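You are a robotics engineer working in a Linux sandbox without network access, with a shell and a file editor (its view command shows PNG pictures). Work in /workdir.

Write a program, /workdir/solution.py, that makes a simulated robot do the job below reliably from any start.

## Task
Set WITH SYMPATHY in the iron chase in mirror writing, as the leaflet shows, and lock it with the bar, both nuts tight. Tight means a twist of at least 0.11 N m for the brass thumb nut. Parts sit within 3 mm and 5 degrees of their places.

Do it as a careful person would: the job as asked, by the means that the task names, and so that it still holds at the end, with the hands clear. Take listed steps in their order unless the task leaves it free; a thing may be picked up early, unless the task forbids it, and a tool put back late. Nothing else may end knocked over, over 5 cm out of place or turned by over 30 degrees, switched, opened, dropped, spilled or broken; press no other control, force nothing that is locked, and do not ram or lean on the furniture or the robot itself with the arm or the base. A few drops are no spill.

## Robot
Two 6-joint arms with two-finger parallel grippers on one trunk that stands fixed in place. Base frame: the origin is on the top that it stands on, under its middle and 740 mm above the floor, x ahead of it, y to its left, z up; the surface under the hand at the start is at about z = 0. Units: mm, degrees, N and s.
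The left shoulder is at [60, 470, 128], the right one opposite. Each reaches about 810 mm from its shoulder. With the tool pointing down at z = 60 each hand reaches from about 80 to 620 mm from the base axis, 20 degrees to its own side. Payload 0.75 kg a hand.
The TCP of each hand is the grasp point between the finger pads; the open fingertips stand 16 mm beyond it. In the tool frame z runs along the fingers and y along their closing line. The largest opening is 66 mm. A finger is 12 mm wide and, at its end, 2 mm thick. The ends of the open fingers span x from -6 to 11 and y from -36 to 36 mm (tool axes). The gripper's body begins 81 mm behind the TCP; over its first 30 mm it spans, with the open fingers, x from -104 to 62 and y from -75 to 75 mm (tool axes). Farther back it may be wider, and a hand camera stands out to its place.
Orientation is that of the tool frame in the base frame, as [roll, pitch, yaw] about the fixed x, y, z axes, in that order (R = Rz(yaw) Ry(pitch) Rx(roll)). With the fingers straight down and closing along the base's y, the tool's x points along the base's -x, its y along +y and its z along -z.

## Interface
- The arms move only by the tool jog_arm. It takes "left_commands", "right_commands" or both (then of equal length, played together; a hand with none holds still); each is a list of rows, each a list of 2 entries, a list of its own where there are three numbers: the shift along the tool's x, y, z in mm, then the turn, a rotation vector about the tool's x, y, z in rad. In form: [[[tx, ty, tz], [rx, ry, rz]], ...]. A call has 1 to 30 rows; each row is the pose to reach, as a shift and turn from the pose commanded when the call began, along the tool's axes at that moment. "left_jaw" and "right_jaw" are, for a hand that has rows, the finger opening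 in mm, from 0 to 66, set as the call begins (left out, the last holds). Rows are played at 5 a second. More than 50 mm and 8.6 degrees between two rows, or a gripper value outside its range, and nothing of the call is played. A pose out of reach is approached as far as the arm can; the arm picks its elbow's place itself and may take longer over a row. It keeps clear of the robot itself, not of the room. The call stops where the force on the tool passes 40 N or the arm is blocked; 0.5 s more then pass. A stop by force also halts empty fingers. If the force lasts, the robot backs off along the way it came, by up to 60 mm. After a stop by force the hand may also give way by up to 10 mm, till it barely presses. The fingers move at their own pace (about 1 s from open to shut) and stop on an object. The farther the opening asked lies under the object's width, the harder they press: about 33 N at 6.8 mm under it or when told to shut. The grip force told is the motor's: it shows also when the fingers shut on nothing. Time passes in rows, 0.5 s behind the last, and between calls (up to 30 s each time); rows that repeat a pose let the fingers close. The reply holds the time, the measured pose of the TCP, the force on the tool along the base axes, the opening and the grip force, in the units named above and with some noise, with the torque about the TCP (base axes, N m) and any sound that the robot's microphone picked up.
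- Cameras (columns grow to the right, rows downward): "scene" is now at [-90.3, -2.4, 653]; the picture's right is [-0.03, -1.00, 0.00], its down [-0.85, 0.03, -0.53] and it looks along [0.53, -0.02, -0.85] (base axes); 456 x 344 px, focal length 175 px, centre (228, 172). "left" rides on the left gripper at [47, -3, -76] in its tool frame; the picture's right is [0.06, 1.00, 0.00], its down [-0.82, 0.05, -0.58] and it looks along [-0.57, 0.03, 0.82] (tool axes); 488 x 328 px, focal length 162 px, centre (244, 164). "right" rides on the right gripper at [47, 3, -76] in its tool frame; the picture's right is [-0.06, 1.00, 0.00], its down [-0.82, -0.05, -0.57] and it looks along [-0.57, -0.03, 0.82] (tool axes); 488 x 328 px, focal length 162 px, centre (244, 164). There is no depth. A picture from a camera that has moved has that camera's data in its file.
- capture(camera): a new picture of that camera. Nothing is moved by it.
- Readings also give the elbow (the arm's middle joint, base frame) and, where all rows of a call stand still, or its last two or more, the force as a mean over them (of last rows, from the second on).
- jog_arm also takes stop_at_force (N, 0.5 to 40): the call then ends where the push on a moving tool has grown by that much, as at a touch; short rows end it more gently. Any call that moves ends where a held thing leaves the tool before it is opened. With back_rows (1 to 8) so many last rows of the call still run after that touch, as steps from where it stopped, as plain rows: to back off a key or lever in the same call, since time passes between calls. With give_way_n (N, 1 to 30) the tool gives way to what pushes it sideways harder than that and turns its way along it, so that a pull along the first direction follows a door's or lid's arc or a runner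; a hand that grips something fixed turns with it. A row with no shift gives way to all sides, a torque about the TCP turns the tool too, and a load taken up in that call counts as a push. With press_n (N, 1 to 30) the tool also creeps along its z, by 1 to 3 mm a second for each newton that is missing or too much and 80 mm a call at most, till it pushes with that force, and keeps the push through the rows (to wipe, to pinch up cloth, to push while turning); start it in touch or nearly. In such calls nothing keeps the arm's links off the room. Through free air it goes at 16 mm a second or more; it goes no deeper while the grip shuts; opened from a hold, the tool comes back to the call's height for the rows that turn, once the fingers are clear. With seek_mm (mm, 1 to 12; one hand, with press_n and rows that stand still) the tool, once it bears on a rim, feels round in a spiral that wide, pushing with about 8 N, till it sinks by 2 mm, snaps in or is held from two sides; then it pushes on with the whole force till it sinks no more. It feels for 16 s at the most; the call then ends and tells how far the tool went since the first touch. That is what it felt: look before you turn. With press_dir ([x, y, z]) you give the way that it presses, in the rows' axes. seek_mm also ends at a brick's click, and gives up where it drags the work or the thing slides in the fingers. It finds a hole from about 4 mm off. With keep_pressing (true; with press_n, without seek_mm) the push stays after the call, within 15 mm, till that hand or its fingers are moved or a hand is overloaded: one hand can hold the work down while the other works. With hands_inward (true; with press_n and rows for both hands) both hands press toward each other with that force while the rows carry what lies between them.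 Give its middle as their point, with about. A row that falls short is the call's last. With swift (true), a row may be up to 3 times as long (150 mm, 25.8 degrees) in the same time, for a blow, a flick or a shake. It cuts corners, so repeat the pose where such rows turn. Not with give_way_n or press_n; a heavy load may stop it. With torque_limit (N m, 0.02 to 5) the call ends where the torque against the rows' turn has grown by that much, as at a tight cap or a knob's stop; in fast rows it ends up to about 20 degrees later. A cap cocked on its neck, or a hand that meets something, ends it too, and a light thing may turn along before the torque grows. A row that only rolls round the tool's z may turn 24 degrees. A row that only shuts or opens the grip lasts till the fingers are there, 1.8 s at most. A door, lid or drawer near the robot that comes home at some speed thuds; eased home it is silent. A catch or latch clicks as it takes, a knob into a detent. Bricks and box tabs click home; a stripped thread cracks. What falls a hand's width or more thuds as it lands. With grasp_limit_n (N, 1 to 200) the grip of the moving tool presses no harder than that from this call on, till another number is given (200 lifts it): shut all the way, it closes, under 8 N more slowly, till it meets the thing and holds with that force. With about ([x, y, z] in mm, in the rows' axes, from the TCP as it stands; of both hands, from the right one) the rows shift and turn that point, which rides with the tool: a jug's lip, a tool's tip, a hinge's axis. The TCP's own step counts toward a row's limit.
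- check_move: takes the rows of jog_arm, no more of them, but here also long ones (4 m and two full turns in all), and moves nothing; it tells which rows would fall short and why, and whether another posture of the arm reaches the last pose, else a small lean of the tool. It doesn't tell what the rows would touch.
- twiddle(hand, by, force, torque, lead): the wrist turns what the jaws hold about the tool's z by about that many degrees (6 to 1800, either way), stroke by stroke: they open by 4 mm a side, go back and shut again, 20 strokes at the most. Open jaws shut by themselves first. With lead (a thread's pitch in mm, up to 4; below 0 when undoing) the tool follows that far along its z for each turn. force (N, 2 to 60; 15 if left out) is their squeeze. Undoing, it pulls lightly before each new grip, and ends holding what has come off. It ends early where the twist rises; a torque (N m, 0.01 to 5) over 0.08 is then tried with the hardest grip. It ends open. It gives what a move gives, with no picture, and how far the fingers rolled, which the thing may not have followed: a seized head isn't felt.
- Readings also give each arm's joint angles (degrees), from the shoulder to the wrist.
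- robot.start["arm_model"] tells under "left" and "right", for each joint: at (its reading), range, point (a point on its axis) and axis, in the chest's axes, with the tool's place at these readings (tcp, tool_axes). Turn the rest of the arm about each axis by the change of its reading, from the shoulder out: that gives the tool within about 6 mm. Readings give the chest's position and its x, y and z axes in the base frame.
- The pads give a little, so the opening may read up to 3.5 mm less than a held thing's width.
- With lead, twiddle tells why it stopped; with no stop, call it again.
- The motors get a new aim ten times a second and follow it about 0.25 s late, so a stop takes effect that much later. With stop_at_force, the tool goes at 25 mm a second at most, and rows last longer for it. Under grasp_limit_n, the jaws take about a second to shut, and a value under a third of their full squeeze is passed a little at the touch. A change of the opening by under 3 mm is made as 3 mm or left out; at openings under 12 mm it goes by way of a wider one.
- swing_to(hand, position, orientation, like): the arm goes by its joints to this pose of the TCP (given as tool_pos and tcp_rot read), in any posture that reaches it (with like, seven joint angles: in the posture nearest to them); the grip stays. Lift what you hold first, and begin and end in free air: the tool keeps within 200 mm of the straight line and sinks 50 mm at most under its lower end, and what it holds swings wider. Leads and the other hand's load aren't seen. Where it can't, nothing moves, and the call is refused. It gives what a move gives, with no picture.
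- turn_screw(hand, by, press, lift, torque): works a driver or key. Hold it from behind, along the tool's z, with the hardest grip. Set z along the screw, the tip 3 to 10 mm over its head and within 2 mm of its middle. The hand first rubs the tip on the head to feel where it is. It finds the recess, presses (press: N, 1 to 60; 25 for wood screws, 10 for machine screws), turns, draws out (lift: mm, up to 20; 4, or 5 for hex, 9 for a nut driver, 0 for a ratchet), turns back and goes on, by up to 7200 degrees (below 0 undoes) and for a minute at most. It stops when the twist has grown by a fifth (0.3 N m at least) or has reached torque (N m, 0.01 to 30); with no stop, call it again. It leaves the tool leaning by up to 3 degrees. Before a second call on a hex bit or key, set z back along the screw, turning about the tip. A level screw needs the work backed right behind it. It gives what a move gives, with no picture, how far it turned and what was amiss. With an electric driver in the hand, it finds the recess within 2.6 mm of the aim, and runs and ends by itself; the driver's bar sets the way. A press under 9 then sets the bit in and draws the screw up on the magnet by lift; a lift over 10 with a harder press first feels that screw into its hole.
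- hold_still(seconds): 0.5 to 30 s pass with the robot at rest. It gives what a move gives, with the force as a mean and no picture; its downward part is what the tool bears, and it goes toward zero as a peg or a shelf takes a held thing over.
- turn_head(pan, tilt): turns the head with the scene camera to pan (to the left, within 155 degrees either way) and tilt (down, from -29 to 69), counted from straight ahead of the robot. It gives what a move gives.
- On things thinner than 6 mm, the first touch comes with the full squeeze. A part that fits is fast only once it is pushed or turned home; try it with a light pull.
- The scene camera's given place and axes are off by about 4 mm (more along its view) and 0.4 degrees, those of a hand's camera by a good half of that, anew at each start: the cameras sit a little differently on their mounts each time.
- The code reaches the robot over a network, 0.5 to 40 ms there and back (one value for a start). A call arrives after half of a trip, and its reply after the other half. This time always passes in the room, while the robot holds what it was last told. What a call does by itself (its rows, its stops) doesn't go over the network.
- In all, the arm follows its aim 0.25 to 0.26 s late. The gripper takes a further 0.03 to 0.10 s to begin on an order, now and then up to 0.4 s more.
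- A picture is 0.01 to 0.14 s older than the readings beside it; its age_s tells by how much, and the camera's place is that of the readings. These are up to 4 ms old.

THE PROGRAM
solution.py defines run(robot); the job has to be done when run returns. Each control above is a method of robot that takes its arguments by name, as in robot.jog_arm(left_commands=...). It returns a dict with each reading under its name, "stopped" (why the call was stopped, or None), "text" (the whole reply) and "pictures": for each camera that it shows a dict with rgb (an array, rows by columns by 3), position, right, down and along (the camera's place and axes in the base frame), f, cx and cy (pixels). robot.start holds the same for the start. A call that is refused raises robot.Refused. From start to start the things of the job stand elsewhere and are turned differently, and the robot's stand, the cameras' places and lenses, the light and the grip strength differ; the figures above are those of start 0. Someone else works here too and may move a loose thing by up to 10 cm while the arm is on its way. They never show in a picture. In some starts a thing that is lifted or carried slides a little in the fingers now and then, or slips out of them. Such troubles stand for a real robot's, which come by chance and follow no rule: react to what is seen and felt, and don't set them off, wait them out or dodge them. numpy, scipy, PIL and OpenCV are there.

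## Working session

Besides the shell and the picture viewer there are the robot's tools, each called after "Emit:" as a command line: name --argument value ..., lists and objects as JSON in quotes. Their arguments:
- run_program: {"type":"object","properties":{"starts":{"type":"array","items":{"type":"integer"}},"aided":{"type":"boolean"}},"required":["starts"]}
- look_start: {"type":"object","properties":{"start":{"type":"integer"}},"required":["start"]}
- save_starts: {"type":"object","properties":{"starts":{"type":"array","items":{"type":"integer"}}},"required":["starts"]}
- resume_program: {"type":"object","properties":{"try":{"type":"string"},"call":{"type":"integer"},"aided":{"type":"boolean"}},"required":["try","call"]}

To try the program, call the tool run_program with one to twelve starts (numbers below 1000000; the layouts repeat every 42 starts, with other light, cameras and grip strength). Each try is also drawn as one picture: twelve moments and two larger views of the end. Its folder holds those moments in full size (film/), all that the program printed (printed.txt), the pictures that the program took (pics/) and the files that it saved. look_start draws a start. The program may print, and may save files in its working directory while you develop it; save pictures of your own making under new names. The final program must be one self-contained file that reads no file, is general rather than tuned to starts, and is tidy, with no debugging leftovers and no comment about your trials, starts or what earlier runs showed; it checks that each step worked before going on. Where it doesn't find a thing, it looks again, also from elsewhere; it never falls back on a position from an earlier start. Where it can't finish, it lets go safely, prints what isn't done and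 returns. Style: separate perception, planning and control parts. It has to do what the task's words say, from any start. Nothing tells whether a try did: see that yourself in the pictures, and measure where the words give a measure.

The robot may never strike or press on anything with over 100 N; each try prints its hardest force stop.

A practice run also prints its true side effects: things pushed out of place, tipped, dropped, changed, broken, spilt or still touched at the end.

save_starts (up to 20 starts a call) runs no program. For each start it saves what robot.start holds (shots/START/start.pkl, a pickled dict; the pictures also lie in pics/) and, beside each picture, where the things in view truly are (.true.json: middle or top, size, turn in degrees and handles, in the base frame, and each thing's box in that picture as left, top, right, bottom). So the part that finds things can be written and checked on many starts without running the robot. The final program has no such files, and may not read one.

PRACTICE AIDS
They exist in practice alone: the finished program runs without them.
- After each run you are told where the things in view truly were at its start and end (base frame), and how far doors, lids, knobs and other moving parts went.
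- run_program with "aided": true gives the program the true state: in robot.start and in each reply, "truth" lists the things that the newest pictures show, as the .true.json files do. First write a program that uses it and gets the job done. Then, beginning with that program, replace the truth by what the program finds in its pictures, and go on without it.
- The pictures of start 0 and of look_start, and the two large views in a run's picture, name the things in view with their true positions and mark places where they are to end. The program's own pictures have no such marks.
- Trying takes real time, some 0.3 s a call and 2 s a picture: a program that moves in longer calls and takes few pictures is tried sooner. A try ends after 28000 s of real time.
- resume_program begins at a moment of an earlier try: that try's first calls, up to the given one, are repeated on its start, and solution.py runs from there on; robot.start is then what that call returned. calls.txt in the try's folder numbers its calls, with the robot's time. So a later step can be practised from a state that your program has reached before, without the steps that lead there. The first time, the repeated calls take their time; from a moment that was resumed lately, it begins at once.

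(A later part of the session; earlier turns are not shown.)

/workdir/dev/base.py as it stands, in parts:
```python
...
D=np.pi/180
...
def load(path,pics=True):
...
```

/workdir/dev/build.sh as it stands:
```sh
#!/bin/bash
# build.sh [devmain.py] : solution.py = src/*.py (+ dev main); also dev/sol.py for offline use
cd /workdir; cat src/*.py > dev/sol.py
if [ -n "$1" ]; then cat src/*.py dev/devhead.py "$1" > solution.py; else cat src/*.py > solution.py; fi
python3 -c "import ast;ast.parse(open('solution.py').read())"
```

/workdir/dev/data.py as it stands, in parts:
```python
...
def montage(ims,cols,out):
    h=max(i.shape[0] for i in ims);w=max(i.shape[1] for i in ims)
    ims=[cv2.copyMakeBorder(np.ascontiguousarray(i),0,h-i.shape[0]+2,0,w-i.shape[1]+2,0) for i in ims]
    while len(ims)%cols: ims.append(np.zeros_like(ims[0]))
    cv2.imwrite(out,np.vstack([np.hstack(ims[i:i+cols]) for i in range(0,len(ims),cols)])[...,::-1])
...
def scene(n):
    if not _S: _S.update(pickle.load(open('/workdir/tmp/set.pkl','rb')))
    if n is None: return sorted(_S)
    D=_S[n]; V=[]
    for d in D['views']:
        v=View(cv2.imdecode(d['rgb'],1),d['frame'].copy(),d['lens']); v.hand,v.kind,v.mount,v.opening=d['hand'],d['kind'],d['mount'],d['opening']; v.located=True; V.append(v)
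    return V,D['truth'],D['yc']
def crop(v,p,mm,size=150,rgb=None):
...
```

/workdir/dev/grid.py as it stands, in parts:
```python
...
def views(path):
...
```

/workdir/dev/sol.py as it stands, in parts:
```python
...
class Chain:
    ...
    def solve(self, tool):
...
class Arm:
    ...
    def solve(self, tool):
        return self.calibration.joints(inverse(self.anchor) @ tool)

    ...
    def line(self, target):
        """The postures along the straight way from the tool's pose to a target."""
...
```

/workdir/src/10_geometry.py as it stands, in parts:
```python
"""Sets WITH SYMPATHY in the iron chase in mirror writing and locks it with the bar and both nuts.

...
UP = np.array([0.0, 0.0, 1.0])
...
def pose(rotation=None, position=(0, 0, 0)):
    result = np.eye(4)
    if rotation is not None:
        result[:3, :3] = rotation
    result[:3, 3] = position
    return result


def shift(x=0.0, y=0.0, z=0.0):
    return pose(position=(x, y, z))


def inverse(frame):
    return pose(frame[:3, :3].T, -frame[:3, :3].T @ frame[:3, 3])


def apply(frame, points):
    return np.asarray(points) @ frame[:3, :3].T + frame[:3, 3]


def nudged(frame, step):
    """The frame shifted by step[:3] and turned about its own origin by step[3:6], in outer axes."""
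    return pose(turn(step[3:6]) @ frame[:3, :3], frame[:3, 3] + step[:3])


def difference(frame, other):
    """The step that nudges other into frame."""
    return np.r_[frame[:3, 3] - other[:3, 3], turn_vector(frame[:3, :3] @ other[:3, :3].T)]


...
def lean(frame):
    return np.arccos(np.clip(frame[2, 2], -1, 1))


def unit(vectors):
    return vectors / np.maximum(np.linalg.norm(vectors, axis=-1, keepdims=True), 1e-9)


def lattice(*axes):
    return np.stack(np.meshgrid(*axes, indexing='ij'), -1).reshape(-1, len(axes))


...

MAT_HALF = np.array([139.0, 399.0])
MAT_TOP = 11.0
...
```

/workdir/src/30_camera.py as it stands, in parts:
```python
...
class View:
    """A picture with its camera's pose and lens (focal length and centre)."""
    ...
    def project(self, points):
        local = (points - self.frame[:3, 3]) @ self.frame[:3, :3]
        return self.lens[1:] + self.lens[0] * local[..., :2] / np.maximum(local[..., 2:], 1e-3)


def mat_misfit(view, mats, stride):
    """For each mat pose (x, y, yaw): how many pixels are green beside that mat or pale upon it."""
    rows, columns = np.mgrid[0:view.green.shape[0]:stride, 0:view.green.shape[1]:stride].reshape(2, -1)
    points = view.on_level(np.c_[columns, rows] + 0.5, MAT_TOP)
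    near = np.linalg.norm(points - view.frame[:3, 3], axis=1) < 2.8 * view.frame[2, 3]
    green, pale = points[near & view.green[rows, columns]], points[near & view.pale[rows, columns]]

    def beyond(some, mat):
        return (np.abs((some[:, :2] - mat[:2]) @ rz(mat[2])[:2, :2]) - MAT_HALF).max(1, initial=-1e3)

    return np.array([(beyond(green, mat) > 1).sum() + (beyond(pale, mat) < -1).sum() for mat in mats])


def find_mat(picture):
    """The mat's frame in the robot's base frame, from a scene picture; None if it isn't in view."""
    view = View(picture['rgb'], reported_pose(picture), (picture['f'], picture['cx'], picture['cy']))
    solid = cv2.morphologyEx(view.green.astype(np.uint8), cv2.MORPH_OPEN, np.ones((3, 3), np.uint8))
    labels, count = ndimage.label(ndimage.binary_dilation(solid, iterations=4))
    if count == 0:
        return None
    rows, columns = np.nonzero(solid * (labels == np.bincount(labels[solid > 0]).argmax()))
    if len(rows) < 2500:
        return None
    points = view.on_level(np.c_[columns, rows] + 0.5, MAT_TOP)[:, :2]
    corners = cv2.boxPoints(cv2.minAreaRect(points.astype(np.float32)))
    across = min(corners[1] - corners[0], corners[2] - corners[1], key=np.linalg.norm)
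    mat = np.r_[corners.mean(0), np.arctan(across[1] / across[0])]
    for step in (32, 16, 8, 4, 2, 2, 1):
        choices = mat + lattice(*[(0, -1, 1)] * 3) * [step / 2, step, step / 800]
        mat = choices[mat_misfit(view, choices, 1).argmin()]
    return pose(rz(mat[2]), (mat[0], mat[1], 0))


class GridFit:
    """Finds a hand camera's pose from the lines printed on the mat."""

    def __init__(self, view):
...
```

View /workdir/tmp/m.png

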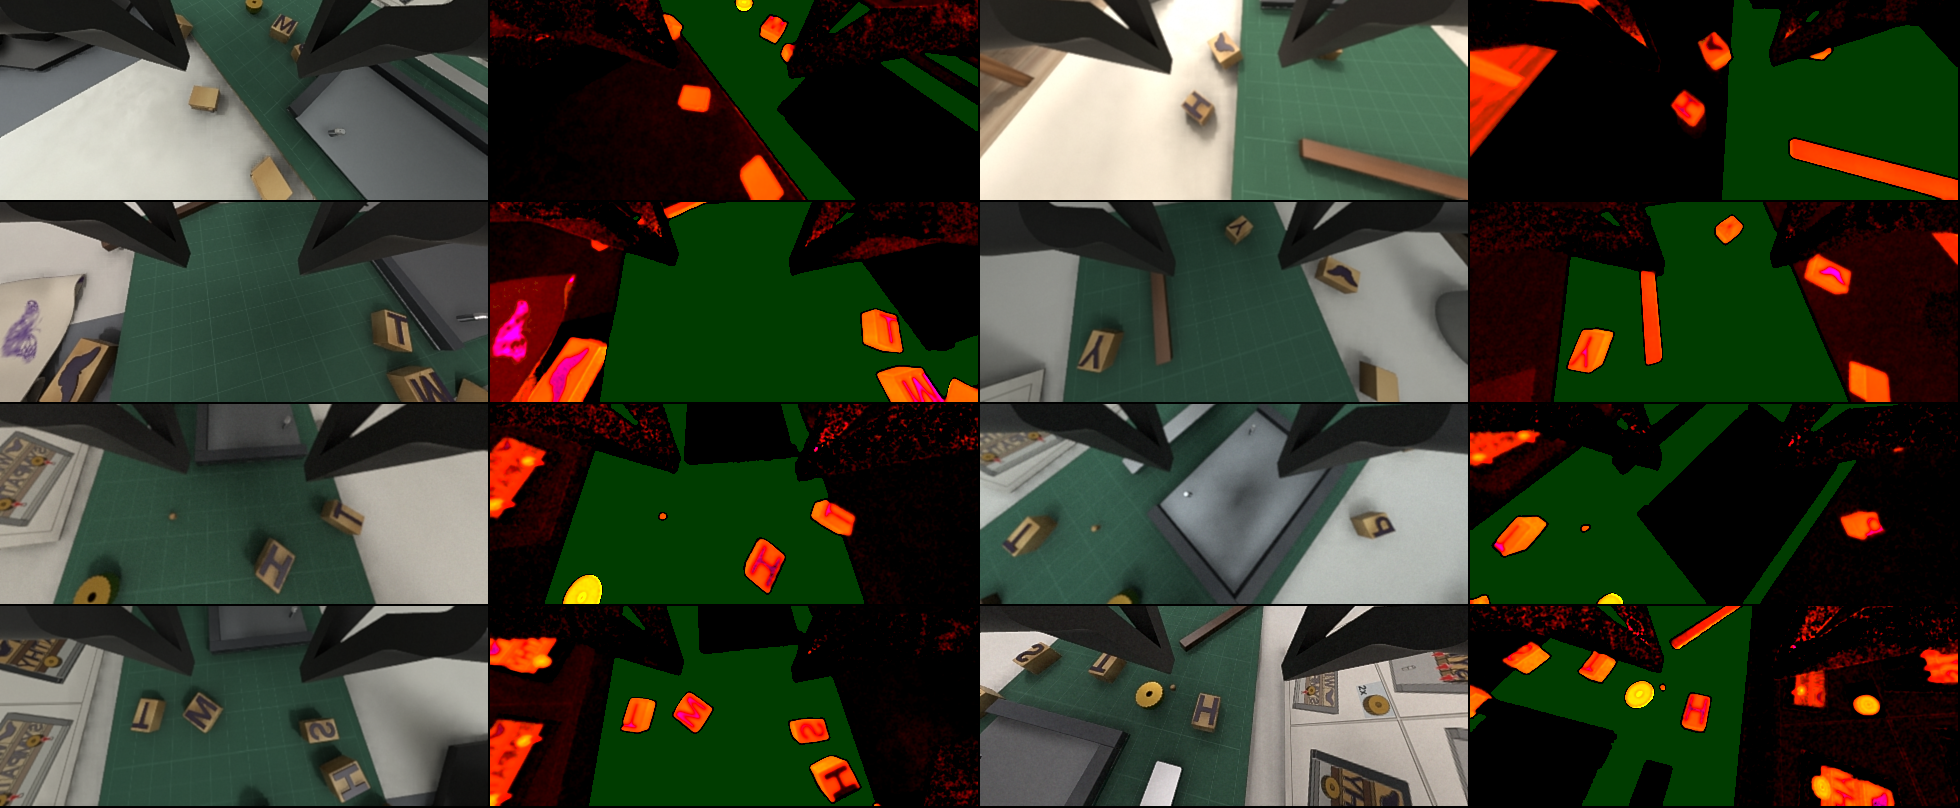

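```bash
cd /workdir; python3 - <<'E'
s=open('src/10_geometry.py').read()
i=s.index('MAT_HALF = ')
open('src/10_geometry.py','w').write(s[:i].rstrip()+'\n')
E
cat > src/20_shapes.py <<'E'


MAT_HALF = np.array([139.0, 399.0])
MAT_TOP = 11.0
GRID_PITCH = 20.0

HIDDEN, MAT, PLAIN, STEEL, WOOD, BROWN, BRASS = range(7)
ANY_TINT, REDDER, YELLOWER, DARKER = np.array([[0, 0, 0], [1, -1, 0], [0.5, 0.5, -1], [-0.3, -0.3, -0.3]])

BLOCK_DEPTH, BLOCK_HEIGHT, GLYPH_HEIGHT = 29.8, 23.0, 2.4
BLOCK_WIDTHS = {'butterfly': 44.4, 'W': 28.9, 'I': 11.7, 'T': 18.9, 'H': 21.9,
                'S': 17.9, 'Y': 20.85, 'M': 27.0, 'P': 19.5, 'A': 22.85}
ROWS = (['butterfly', *'WITH', 'butterfly'], [*'SYMPATHY'])

# The mirrored glyphs as x, y pairs, clockwise, holes counter-clockwise; of a symmetric one the right half.
GLYPHS = {
    'butterfly': ['1.8 5.1 7.5 8.5 12.7 9.9 17.4 10.1 19.7 8.4 18.7 5.7 13.7 1.7 10.4 -2.7 9 -6.9 3 -9.4'],
    'W': ['2.1 12.2 5.7 -3.5 8.9 12.2 12.6 12.2 7.8 -12.2 3.5 -12.2 0.1 4'],
    'I': ['2.7 12.3 2.7 -12.3'],
    'T': ['8 12.5 8 8.4 2 8.4 2 -12.3'],
    'H': ['4.9 2.6 4.9 12.3 9.4 12.3 9.4 -12.3 4.9 -12.3 4.9 -1.8'],
    'Y': ['0.1 2.6 4.4 12.3 8.8 12.3 2 -2.2 2 -12.3'],
    'M': ['0.1 -5 5.6 12.2 11.7 12.2 11.7 -12.1 7.7 -12.1 7.7 5 1.7 -12.1'],
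    'A': ['2.3 12.3 9.9 -12.3 5.6 -12.3 3.9 -6.4', '2.6 -2.1 0.1 6.5'],
    'S': ['-0.5 12.2 3.6 11.4 5.8 8.8 6.4 4.5 4.9 0.7 -2.2 -2.9 -3.6 -5.4 -2.4 -8 0.2 -8.6 2.2 -7.9 3.3 -5.5 7.1 -5.5 '
          '5.4 -10.3 1.3 -12.4 -4 -11.7 -6.7 -8.9 -7.6 -5 -6.1 -0.6 1.3 3.2 2.8 5.5 1.9 7.9 -1.5 8.4 -3.2 5.9 -6.8 5.9 '
          '-4.9 10.7'],
    'P': ['7.9 12.3 7.9 -12.3 3.8 -12.3 3.8 -3.2 -1.5 -3.2 -4.8 -2.3 -7.1 0.5 -7.9 4.6 -7.1 8.7 -4.8 11.5 -1.5 12.3',
          '3.8 8.2 -1.3 8.2 -3.2 6.8 -3.7 4.6 -3.2 2.3 -1.3 0.9 3.8 0.9'],
}

# The chase's x axis points to its closed wall; heights count from its middle.
CHASE_HALF = np.array([65.2, 99.1, 9.3])
CHASE_BACK, CHASE_SIDE, CHASE_FLOOR = 52.6, 86.4, -3.0
STUD_X, STUD_Y, STUD_TOP = -47.5, 55.0, 20.7
STRIP_HALF = np.array([6.75, 85.25, 6.4])
BAR_HALF = np.array([11.0, 85.5, 7.5])
NUT_HALF = np.array([12.8, 12.8, 10.5])


def rectangle(x, y):
    return np.array([[x, y], [x, -y], [-x, -y], [-x, y]])


def circle(radius, sides, centre=(0, 0)):
    angles = np.arange(sides) * 2 * np.pi / sides
    return np.c_[np.sin(angles), np.cos(angles)] * radius / np.cos(np.pi / sides) ** 0.5 + centre


def edge(start, end, first, second, outward, tint, least=0.02):
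    """Samples of an edge that shows where both normals face the eye, with more of the tint on its inner side."""
    length = np.linalg.norm(end - start)
    count = int(np.ceil(length / (2.5 + length / 40))) if length > 1 else 0
    places = (np.arange(count)[:, None] + 0.5) / max(count, 1)
    places = 0.5 + (places - 0.5) * max(1 - 1.5 / (length + 1e-9), 0)
    rest = np.r_[(end - start) / max(count, 1), first, second, outward, tint, least]
    return np.c_[start + (end - start) * places, np.tile(rest, (count, 1))]


def sides_of(polygon):
    corners = np.c_[polygon, np.zeros(len(polygon))]
    ends = np.roll(corners, -1, axis=0)
    normals = unit(np.cross(UP, ends - corners))
    return zip(corners, ends, normals, np.roll(normals, 1, axis=0))


def prism(polygon, low, high, tint, crease=ANY_TINT):
    """The outline and the creases of an upright prism."""
    edges = []
    for start, end, side, before in sides_of(polygon):
        meetings = [(start + high * UP, end + high * UP, UP, side), (start + low * UP, end + low * UP, -UP, side),
                    (start + low * UP, start + high * UP, before, side)]
        for a, b, first, second in meetings:
            edges += [edge(a, b, first, -second, second, tint, 0), edge(a, b, -first, second, first, tint, 0)]
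            if first @ second < 0.5:
                edges.append(edge(a, b, first, second, second, crease, 0.15))
    return edges


def relief(polygon, low, high, tint, up=UP):
    """The outline of a figure that stands out of a face, or lies in it."""
    return [edge(start + height * UP, end + height * UP, up, sign * side, side, tint, 0)
            for start, end, side, _ in sides_of(polygon) for height, sign in ((low, 1), (high, -1))]


class Shape:
    """A part's size, colour class, solid boxes (centre and half size) and edges."""

    def __init__(self, name, half, colour, edges, boxes=None):
        self.name, self.half, self.colour = name, np.array(half, float), colour
        self.boxes = np.array([(np.zeros(3), half)] if boxes is None else boxes, float)
        self.corners = lattice(*[(-1, 1)] * 3) * self.half
        self.edges = np.vstack(edges)


def block_shape(name):
    half = np.array([BLOCK_WIDTHS[name], BLOCK_DEPTH, BLOCK_HEIGHT]) / 2
    shoulder = half[2] - GLYPH_HEIGHT
    outlines = [np.array(text.split(), float).reshape(-1, 2) for text in GLYPHS[name]]
    outlines = [np.vstack([line, line[::-1] * (-1, 1)]) if line[:, 0].min() > 0 else line for line in outlines]
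    edges = prism(rectangle(*half[:2]), -half[2], shoulder, YELLOWER)
    edges += [part for line in outlines for part in relief(line, shoulder, half[2], -YELLOWER)]
    shape = Shape(name, half, WOOD, edges, [(-GLYPH_HEIGHT / 2 * UP, half - GLYPH_HEIGHT / 2 * UP)])
    canvas = np.zeros((32 * 8, 48 * 8), np.float32)
    cv2.fillPoly(canvas, [np.round((line + (24, 16)) * 8 - 0.5).astype(np.int32) for line in outlines], 1)
    shape.ink = cv2.resize(cv2.GaussianBlur(canvas, (0, 0), 10), (48, 32), interpolation=cv2.INTER_AREA).T.ravel()
    return shape


def chase_shape():
    x, y, z = CHASE_HALF
    rim = np.array([[x, y], [x, -y], [-x, -y], [-x, -CHASE_SIDE], [CHASE_BACK, -CHASE_SIDE],
                    [CHASE_BACK, CHASE_SIDE], [-x, CHASE_SIDE], [-x, y]])
    edges = []
    for index, (start, end, side, _) in enumerate(sides_of(rim)):
        outer = index not in (3, 4, 5)
        edges += [edge(start + z * UP, end + z * UP, UP, -side, side, REDDER if outer else ANY_TINT),
                  edge(start + z * UP, end + z * UP, UP, side, side, ANY_TINT, 0.15)]
        foot = -z * UP if outer else CHASE_FLOOR * UP
        edges.append(edge(start + foot, end + foot, UP, side, side, ANY_TINT, 0.15))
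    lip = np.array([[-x, -CHASE_SIDE, CHASE_FLOOR], [-x, CHASE_SIDE, CHASE_FLOOR]])
    edges.append(edge(*lip, UP, UP, np.array([-1, 0, 0]), ANY_TINT))
    wall = (y - CHASE_SIDE) / 2
    boxes = [((0, 0, (CHASE_FLOOR - z) / 2), (x, y, (CHASE_FLOOR + z) / 2)), ((x - wall, 0, 0), (wall, y, z))]
    for sign in (-1, 1):
        boxes += [((0, sign * (y - wall), 0), (x, wall, z)), ((STUD_X, sign * STUD_Y, STUD_TOP - 12), (3, 3, 12))]
    return Shape('chase', CHASE_HALF, STEEL, edges, boxes)


def bar_shape():
    edges = prism(rectangle(*BAR_HALF[:2]), -BAR_HALF[2], BAR_HALF[2], ANY_TINT)
    for sign, face in itertools.product((-1, 1), (-1, 1)):
        edges += relief(circle(3.3, 10, (0, sign * STUD_Y)), face * BAR_HALF[2], face * BAR_HALF[2], DARKER, face * UP)
    return Shape('bar', BAR_HALF, STEEL, edges)


def nut_shape():
    radius, _, top = NUT_HALF
    edges = prism(circle(radius, 24), top - 12, top, YELLOWER, YELLOWER) + relief(circle(3, 10), top, top, DARKER)
    boxes = [((0, 0, top - 6), (0.8 * radius, 0.8 * radius, 6)), ((0, 0, 0), (5, 5, top))]
    return Shape('nut', NUT_HALF, BRASS, edges, boxes)


BLOCKS = {name: block_shape(name) for name in BLOCK_WIDTHS}
STRIP = Shape('strip', STRIP_HALF, BROWN, prism(rectangle(*STRIP_HALF[:2]), -STRIP_HALF[2], STRIP_HALF[2], REDDER))
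CHASE, BAR, NUT = chase_shape(), bar_shape(), nut_shape()

# A finger's outline as the hand camera sees it: tool x, y beyond the half opening, z.
TIP = np.array([4.0, 0.0, 16.1])
FINGER = np.array([[-21.2, 5.5, -39], [-0.8, 0, 16.1], [8.8, 0, 16.1], [8.8, 2, 16.1], [20.8, 20, -24]])


class Part:
    """A thing of the job and its pose."""

    def __init__(self, shape, frame):
        self.shape, self.frame = shape, frame
        self.match = self.gain = 0.0
        self.fixed = False

    @property
    def centre(self):
        return self.frame[:3, 3]

    def solids(self):
        return [(self.frame @ shift(*centre), half) for centre, half in self.shape.boxes]

    def bottom(self):
        return apply(self.frame, self.shape.corners)[:, 2].min()


MAT_SOLID = (shift(z=MAT_TOP / 2), np.r_[MAT_HALF + 1, MAT_TOP / 2])
E
cat > src/40_parts.py <<'E'


# ======================================================================================================
# Perception: the parts
# ======================================================================================================

RANDOM = np.random.default_rng(0)
CUBE_TURNS = Rotation.create_group('O').as_matrix().round()


def screened(eye, points, solids):
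    """Which of the points lie behind one of the solids, seen from the eye."""
    if not len(solids) or not len(points):
        return np.zeros(len(points), bool)
    frames, halves = np.array([frame for frame, _ in solids]), np.array([half - 0.6 for _, half in solids])[:, None]
    start = (eye - frames[:, None, :3, 3]) @ frames[:, :3, :3]
    pace = 1 / ((points - eye) @ frames[:, :3, :3] + 1e-9)
    first, second = (-halves - start) * pace, (halves - start) * pace
    enter, leave = np.minimum(first, second).max(-1), np.maximum(first, second).min(-1)
    return ((enter < leave) & (enter < 1) & (leave > 0)).any(0)


def views_of(views, points, count):
    """The views that show most of these points, and show them largest."""
    merit = [(view.labels_at(points) != HIDDEN).mean() / np.linalg.norm(points.mean(0) - view.frame[:3, 3]) ** 2
             for view in views]
    return [views[index] for index in np.argsort(merit)[::-1][:count] if merit[index] > 1 / 600 ** 2]


def visible_edges(view, edges, frame, solids):
    toward = unit(apply(inverse(frame), view.frame[:3, 3]) - edges[:, :3])
    facing = np.minimum((edges[:, 6:9] * toward).sum(1), (edges[:, 9:12] * toward).sum(1))
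    edges = edges[facing > edges[:, 18]]
    points = apply(frame, edges[:, :3])
    return edges[(view.labels_at(points) != HIDDEN) & ~screened(view.frame[:3, 3], points, solids)]


def find_edges(view, edges, frame, reach):
    """Searches across each edge's image. Returns the normals, the offsets found, their clarity and weight."""
    points = apply(frame, edges[:, :3])
    pixels = view.project(points)
    along = 10 * (view.project(points + 0.1 * edges[:, 3:6] @ frame[:3, :3].T) - pixels)
    outward = view.project(points + 0.1 * edges[:, 12:15] @ frame[:3, :3].T) - pixels
    tangent = unit(along)
    normal = tangent[:, ::-1] * (1, -1)
    normal *= np.where((normal * outward).sum(1, keepdims=True) < 0, -1, 1)
    offsets = np.arange(-reach - 1.5, reach + 1.6, 0.5)
    profile = 0
    for aside in (-0.8, 0, 0.8):
        at = ((pixels + aside * tangent - 0.5)[:, None] + normal[:, None] * offsets[:, None]).astype(np.float32)
        profile = profile + cv2.remap(view.rgb, at, None, cv2.INTER_CUBIC, borderMode=cv2.BORDER_REPLICATE) / 3
    step = (profile[:, :-4] - profile[:, 4:]) * view.balance
    size = np.linalg.norm(step, axis=-1)
    clarity = size / np.sqrt(profile[:, 2:-2].mean(-1) + 20)
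    peak = (size[:, 1:-1] >= size[:, :-2]) & (size[:, 1:-1] > size[:, 2:])
    tinted = (step[:, 1:-1] * edges[:, None, 15:18]).sum(-1) >= -0.03 * size[:, 1:-1]
    merit = np.sqrt(clarity[:, 1:-1]) * peak * tinted / (1 + (offsets[3:-3] / reach) ** 2)
    each, best = np.arange(len(edges)), merit.argmax(1) + 1
    before, top, after = (size[each, best + k] for k in (-1, 0, 1))
    found = offsets[best + 2] + 0.25 * np.clip((after - before) / np.maximum(2 * top - before - after, 1e-6), -1, 1)
    clarity = np.clip(clarity[each, best] / 1.2, 0, 1) ** 2 * (merit.max(1) > 0)
    return normal, (pixels * normal).sum(1) + found, clarity, np.minimum(np.linalg.norm(along, axis=1) / 3, 1)


def fit_edges(part, views, solids, reaches, spread=(5, 5, 5, 0.2, 0.2, 0.2), axes=np.eye(3)):
    """Moves a part till its edges lie on those in the views; spread tells how far, along and about the axes."""
    start, axes = part.frame, np.kron(np.eye(2), axes)
    prior = axes @ np.diag(np.array(spread, float) ** -2) @ axes.T
    own = part.solids() if len(part.shape.boxes) > 1 else []
    shown = [(view, visible_edges(view, part.shape.edges, start, solids + own)) for view in views]
    shown = [(view, edges) for view, edges in shown if len(edges)]
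    part.match = part.gain = part.support = 0.0
    if not shown:
        return part
    local = np.vstack([edges[:, :3] for _, edges in shown])
    cameras = np.concatenate([np.tile(view.frame, (len(edges), 1, 1)) for view, edges in shown])
    lenses = np.vstack([np.tile(view.lens, (len(edges), 1)) for view, edges in shown])
    for reach in reaches:
        normal, target, clarity, weight = map(np.concatenate, zip(*[
            find_edges(view, edges, part.frame, reach) for view, edges in shown]))
        plane = np.c_[normal * lenses[:, :1], (normal * lenses[:, 1:]).sum(1) - target]
        plane = np.einsum('nij,nj->ni', cameras[:, :3, :3], plane)
        for width in (reach / 2, reach / 3, reach / 4):
            points = apply(part.frame, local)
            sight = points - cameras[:, :3, 3]
            slope = plane / (sight * cameras[:, :3, 2]).sum(1, keepdims=True)
            error, slope = (slope * sight).sum(1), np.c_[slope, np.cross(points - part.centre, slope)]
            trust = weight * clarity / (1 + (error / width) ** 2) ** 2
            information = slope.T @ (slope * trust[:, None])
            pull = prior @ difference(start, part.frame) - slope.T @ (trust * error)
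            part.frame = nudged(part.frame, np.linalg.solve(information + prior, pull))
    matched = weight * clarity / (1 + (error / 0.7) ** 4)
    part.support, part.information = weight.sum(), information
    part.match, part.gain = matched.sum() / (part.support + 3), matched.sum() - 0.4 * part.support
    return part


def box_rotations(boxes):
    tilts = Rotation.from_rotvec(np.c_[boxes[:, 4:6], np.zeros(len(boxes))])
    return (tilts * Rotation.from_rotvec(boxes[:, 3:4] * UP)).as_matrix()


class Silhouettes:
    """Rates boxes (x, y, foot, yaw, two tilts, half size) by the area of one colour that their images cover."""

    SIGNS = lattice(*[(-1, 1)] * 3)
    # Each face's corners, in the order in which they run round it as seen from outside.
    FACES = np.array([[0, 1, 3, 2], [0, 4, 5, 1], [0, 2, 6, 4], [4, 6, 7, 5], [2, 3, 7, 6], [1, 5, 7, 3]])
    EDGES = np.array([pair for pair in itertools.combinations(range(8), 2) if pair[0] ^ pair[1] in (1, 2, 4)])

    def __init__(self, views, worth):
        self.views = views
        self.sums = [np.cumsum(np.float32(worth)[view.labels], axis=1) for view in views]
        rounds = [set(zip(face, np.roll(face, -1))) for face in self.FACES]
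        self.sense = np.array([[((b, a) in sides) - ((a, b) in sides) for a, b in self.EDGES] for sides in rounds])

    def rate(self, boxes):
        rotations, halves = box_rotations(boxes), boxes[:, 6:]
        centres = boxes[:, :3] + (np.abs(rotations[:, 2]) * halves).sum(1, keepdims=True) * UP
        corners = centres[:, None] + (self.SIGNS * halves[:, None]) @ rotations.transpose(0, 2, 1)
        count = 3 if halves.max() < 30 else 9
        places, total = ((np.arange(count) + 0.5) / count)[:, None], 0
        for view, sums in zip(self.views, self.sums):
            eye = np.einsum('nj,nji->ni', view.frame[:3, 3] - centres, rotations)
            outline = np.c_[eye < -halves, eye > halves] @ self.sense
            pixels = view.project(corners)
            start, run = pixels[:, self.EDGES[:, 0]], pixels[:, self.EDGES[:, 1]] - pixels[:, self.EDGES[:, 0]]
            at = np.clip(start[:, :, None] + run[:, :, None] * places - (1, 0.5), -9, 999).astype(np.float32)
            values = cv2.remap(sums, at.reshape(len(boxes), -1, 2), None, cv2.INTER_LINEAR, borderMode=cv2.BORDER_REPLICATE)
            area = (values.reshape(len(boxes), 12, count).mean(2) * run[..., 1] * outline).sum(1)
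            depth = ((corners - view.frame[:3, 3]) @ view.frame[:3, 2])
            total = total + area * (depth.min(1) > 20) * np.median(depth) / view.lens[0]
        return total / len(self.views)

    def search(self, boxes, spread, penalty=lambda boxes: 0, rounds=14):
        for index in range(rounds + 1):
            best = boxes[np.argsort(penalty(boxes) - self.rate(boxes))[:10]]
            steps = RANDOM.normal(size=(110, 9)) * (RANDOM.random((110, 9)) < 0.6) * spread * 0.84 ** index
            boxes = np.vstack([best, best[RANDOM.integers(10, size=110)] + steps])
        box = best[:1]
        rotation, half = box_rotations(box)[0], box[0, 6:]
        return pose(rotation, box[0, :3] + np.abs(rotation[2]) @ half * UP), half


def block_misfit(boxes):
    """How far the sizes of boxes are from that of any block."""
    halves = boxes[:, 6:][:, list(itertools.permutations(range(3)))]
    return 4 * ((halves - np.clip(halves, (5.8, 14.9, 10.5), (22.2, 14.9, 11))) ** 2).sum(2).min(1)


def ink_on_face(views, frame, solids):
    """How much of each square millimetre of a block's glyph face looks inked, and how well it is seen."""
    points = apply(frame, lattice(np.arange(48) - 23.5, np.arange(32) - 15.5, [BLOCK_HEIGHT / 2 - 1]))
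    ink, weight = np.zeros((2, len(points)))
    for view in views:
        sight = view.frame[:3, 3] - apply(frame, UP * BLOCK_HEIGHT / 2)
        facing = unit(sight) @ frame[:3, 2]
        if facing > 0.25:
            seen = np.nonzero(view.labels_at(points) == WOOD)[0]
            seen = seen[~screened(view.frame[:3, 3], points[seen], solids)]
            sharpness = (facing * 150 / np.linalg.norm(sight)) ** 2
            ink[seen] += sharpness * np.clip(1 - view.labels_at(points[seen], view.yellow) / 42, 0, 1)
            weight[seen] += sharpness
    return ink / (weight + 1e-9), weight / (weight + 0.3)


def read_block(views, frame, half, solids, count=4):
    """The likeliest blocks to fill a box, by its size and the glyph seen on one of its faces."""
    ranked = []
    for rotation in CUBE_TURNS:
        size, turned = np.abs(rotation.T @ half), frame @ pose(rotation)
        misfits = {shape: 3 * ((size - shape.half + 0.8 * UP) ** 2).sum() for shape in BLOCKS.values()}
        if min(misfits.values()) < 45:
            turned = turned @ shift(z=0.8)
            ink, weight = ink_on_face(views, turned, solids)
            ranked += [(misfit - weight @ (shape.ink * (2 * ink - shape.ink)) + 0.01 * lean(turned), shape, turned)
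                       for shape, misfit in misfits.items()]
    return [Part(shape, turned) for _, shape, turned in sorted(ranked, key=lambda entry: entry[0])[:count]]


def occupancy(views, points, colours):
    """For each point, the share of its views that show each of the colours there, and how many views it has."""
    votes, seen = np.zeros((len(colours), len(points))), np.zeros(len(points))
    for view in views:
        sight = view.frame[:3, 3] - points
        steep = np.nonzero(sight[:, 2] > 0.5 * np.linalg.norm(sight, axis=1))[0]
        labels = view.labels_at(points[steep])
        seen[steep] += labels != HIDDEN
        votes[:, steep] += labels == np.array(colours)[:, None]
    return votes / np.maximum(seen, 1), seen
E
python3 - <<'E'
s=open('/workdir/src/30_camera.py').read()
s=s.replace('''        return self.lens[1:] + self.lens[0] * local[..., :2] / np.maximum(local[..., 2:], 1e-3)
''','''        return self.lens[1:] + self.lens[0] * local[..., :2] / np.maximum(local[..., 2:], 1e-3)

    def colour_cast(self):
        """The gains of red, green and blue that give the mat its true colour; None without enough mat."""
        mat = self.rgb[::3, ::3][self.green[::3, ::3]] + 2.0
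        return np.exp([-0.42, 0, -0.21]) / np.median(mat / mat[:, 1:2], axis=0) if len(mat) > 800 else None

    def classify(self, balance, mount, opening):
        """Labels each pixel by its colour, and as hidden where the fingers are."""
        self.balance = balance
        smooth = (cv2.GaussianBlur(self.rgb.astype(np.float32), (0, 0), 0.8) + 2) * np.float32(balance)
        red, yellow = np.log(smooth[..., 0] / smooth[..., 1]), np.log(smooth[..., 1] / smooth[..., 2])
        warm = red + 0.12 * np.maximum(yellow, 0) > 0.1
        labels = np.where(red < -0.2, MAT, PLAIN).astype(np.uint8)
        corners = self.frame[:3, :3].T @ (np.c_[rectangle(*MAT_HALF - 3), [MAT_TOP] * 4] - self.frame[:3, 3]).T
        rays = self.rays(lattice(np.arange(0.0, labels.shape[1], 4), np.arange(0.0, labels.shape[0], 4)) + 2)
        over_mat = (rays @ np.cross(corners.T, np.roll(corners.T, -1, axis=0)).T > 0).all(1)
        over_mat = cv2.resize(np.uint8(over_mat).reshape(-1, labels.shape[0] // 4).T, labels.shape[::-1])
        labels[(labels == PLAIN) & (over_mat > 0)] = STEEL
        wooden = cv2.dilate(np.uint8(warm & (yellow > 0.34)), np.ones((7, 7), np.uint8)) > 0
        labels[warm] = np.where(wooden | (yellow < 0.03), WOOD, BROWN)[warm]
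        labels[wooden & (red > 0.03) & (yellow < 0.1)] = WOOD
        labels[(red > -0.15) & (yellow > 0.68)] = BRASS
        camera = View.__new__(View)
        camera.frame, camera.lens = mount, self.lens
        for side in (-1, 1):
            outline = camera.project((FINGER + (0, opening / 2, 0)) * (1, side, 1))
            margin = self.lens[1] + side * 300
            outline = np.vstack([outline, [margin, outline[-1, 1] - 8], [margin, 330], [outline[0, 0], 330]])
            cv2.fillPoly(labels, [np.int32(outline)], HIDDEN)
            cv2.polylines(labels, [np.int32(outline)], True, HIDDEN, 5)
        labels[:2] = labels[-2:] = labels[:, :2] = labels[:, -2:] = HIDDEN
        self.labels, self.yellow = labels, np.int8(np.clip(100 * yellow, -120, 120))
        del self.green, self.pale

    def labels_at(self, points, image=None):
        columns, rows = np.clip(self.project(points), 0, np.array(self.labels.shape[::-1]) - 1).astype(int).T
        return (self.labels if image is None else image)[rows, columns]
''')
open('/workdir/src/30_camera.py','w').write(s)
s=open('/workdir/dev/data.py').read()
s=s.replace("    return V,D['truth'],D['yc']","""    cast={h:np.median([c for c in (v.colour_cast() for v in V if v.hand==h) if c is not None],0) for h in ('left','right')}
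    for v in V: v.classify(cast[v.hand],v.mount,v.opening)
    return V,D['truth'],D['yc']
PAL=np.uint8([[0,0,0],[0,90,0],[150,150,150],[90,90,200],[255,170,80],[160,40,40],[255,255,0]])""")
open('/workdir/dev/data.py','w').write(s)
E
dev/build.sh; cat > tmp/t.py <<'E'
import sys; sys.path.insert(0,'dev')
from data import *
ims=[]
for n,i in ((13,5),(13,22),(7,25),(41,6),(25,9),(0,7)):
    V,T,yc=scene(n); v=V[i]
    im=np.uint8(255*(v.rgb/255.)**.6); m=v.labels==0; im[m^ndimage.binary_erosion(m)]=(255,0,0)
    ims+=[im[::-1,::-1],PAL[v.labels][::-1,::-1]]
montage(ims,4,'tmp/m.png')
E
python3 tmp/t.py
```

```text
(no output)
```

View /workdir/tmp/m.png

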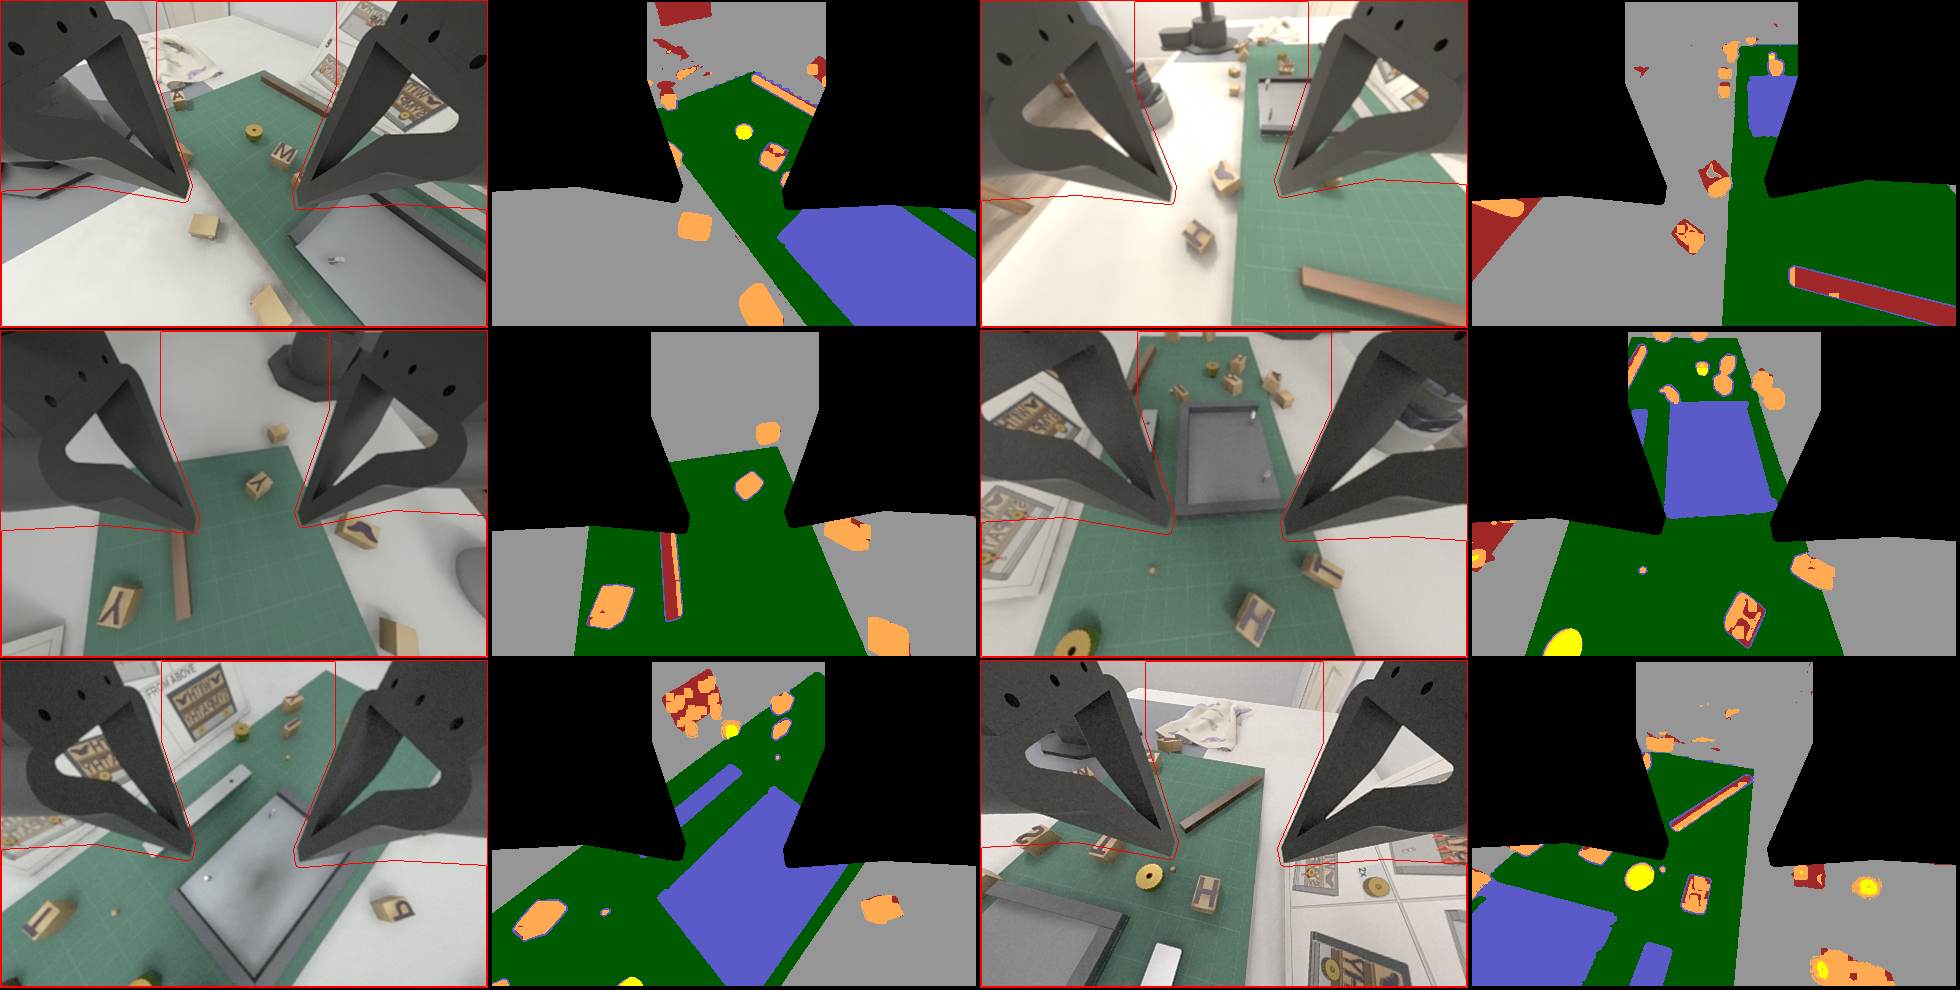

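```bash
cd /workdir; cat > tmp/t.py <<'E'
import sys; sys.path.insert(0,'dev')
from data import *
from scipy.optimize import least_squares
F=pickle.load(open('tmp/fingers.pkl','rb')); arms=sorted({f[4] for f in F})
V=[]
for f in F:
    v=View(f[0],f[1].copy(),f[2]); v.balance=np.ones(3); v.h=f[3]; v.k=arms.index(f[4]); v.m=f[1].copy(); V.append(v)
def model(g,h):
    A=np.array([g[0],g[2],16.1]);B=np.array([g[1],g[2],16.1]);B2=np.array([g[1],2+g[2],16.1+g[7]]);C=A+[g[3],g[4],-45];D=B2+[g[5],g[6],-28]
    out=[]
    for s in (-1,1):
        for a,b,o,n in ((A,C,(0,-1,0),12),(A,B,(0,-1,0),3),(B2,D,(1,0,1),9)):
            a,b=(a+[0,h/2*0+h,0])*[1,s,1],(b+[0,h,0])*[1,s,1]; t=((np.arange(n)+1)/(n+1))[:,None]
            out.append(np.c_[a+(b-a)*t,np.tile(np.r_[(b-a)/n,UP,UP,np.array(o)*[1,s,1],DARKER,0],(n,1))])
    return np.vstack(out)
p=np.r_[-.8,8.8,0,-16.6,4.5,8.4,12.6,0,np.zeros(3*len(arms))]; p0=p.copy()
for R in (6,4,2,1.5):
    obs=[]
    for v in V:
        T=shift(*p[8+3*v.k:11+3*v.k]); n,t,c,w=find_edges(v,model(p,v.h),T,R); obs.append((n,t,c))
    def res(p): return np.concatenate([c**.5*((v.project(model(p,v.h)[:,:3]+p[8+3*v.k:11+3*v.k])*n).sum(1)-t) for v,(n,t,c) in zip(V,obs)]+[p[8:]*.05,p[8:].reshape(-1,3).mean(0)*30,(p-p0)[:8]*.1])
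    r=least_squares(res,p,loss='cauchy',f_scale=.5,max_nfev=8); p=r.x; print(R,p[:8],np.median(np.abs(r.fun)))
print(p[8:].reshape(-1,3).std(0)); print(p[8:].reshape(-1,3).T)
e=r.fun[:48*len(V)].reshape(len(V),2,24); print(np.median(e,0)); print(e.std(0))
# per-picture fits
d=[]
for v,(n,t,c) in zip(V,obs):
    M=model(p,v.h)[:,:3]; q=least_squares(lambda q:c**.5*((v.project(M+q)*n).sum(1)-t),p[8+3*v.k:11+3*v.k],loss='cauchy',f_scale=.5).x; d.append(q-p[8+3*v.k:11+3*v.k])
d=np.array(d).reshape(-1,4,3); print(d.mean(0),d.std(0))
E
python3 tmp/t.py
```

```text
6 [ -1.12   8.56   0.08 -16.18   4.51   5.72  12.06  -0.02] 0.14795755619448414
4 [ -1.2    8.53   0.09 -15.94   4.44   5.76  12.01  -0.12] 0.13031138532039677
2 [ -1.24   8.81   0.1  -15.87   4.42   5.66  12.33  -0.96] 0.12055962279654864
1.5 [ -1.25   8.87   0.1  -15.87   4.41   5.61  12.45  -1.14] 0.11692590641615652
[0.63 0.36 1.01]
[[-0.02  0.15  0.47  0.49  0.32  0.81  0.05  0.63 -0.01  0.79  0.56  0.58 -1.08 -1.01 -0.35 -0.81 -0.2   0.02  0.41  0.31 -0.66 -1.45]
 [ 0.22  0.28 -0.22 -0.23 -0.31  0.16 -0.22 -0.27 -0.11 -0.05  0.51  0.83 -0.2  -0.42  0.8   0.52  0.15  0.12  0.02  0.08  0.65  0.43]
 [-0.55  0.78 -0.06  0.71  1.69  0.25  2.83  1.21  0.05 -1.15 -0.11 -0.3  -0.78  0.11 -0.94 -1.11  0.41 -0.02 -0.45 -0.38 -1.93 -0.4 ]]
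[[-0.01 -0.02 -0.01 -0.01 -0.02 -0.    0.01  0.01  0.02 -0.02 -0.01 -0.03  0.02  0.01  0.01 -0.02 -0.03 -0.03  0.01 -0.01 -0.04 -0.04 -0.01 -0.02]
 [ 0.01 -0.    0.02  0.01  0.01  0.02  0.02  0.03 -0.01  0.01 -0.01 -0.02  0.02  0.04  0.05  0.02  0.02  0.02  0.05  0.04  0.03  0.1   0.04  0.04]]
[[0.17 0.18 0.17 0.19 0.2  0.18 0.15 0.13 0.13 0.2  0.19 0.2  0.2  0.2  0.23 0.23 0.3  0.3  0.23 0.26 0.23 0.24 0.28 0.23]
 [0.17 0.2  0.17 0.14 0.13 0.13 0.13 0.14 0.13 0.15 0.17 0.2  0.22 0.23 0.23 0.29 0.26 0.21 0.29 0.25 0.26 0.25 0.26 0.3 ]]
[[ 0.    0.    0.04]
 [ 0.05  0.   -0.14]
 [-0.15 -0.01  0.31]
 [ 0.02  0.    0.02]] [[0.05 0.01 0.13]
 [0.13 0.02 0.35]
 [0.38 0.04 0.98]
 [0.06 0.04 0.16]]
```

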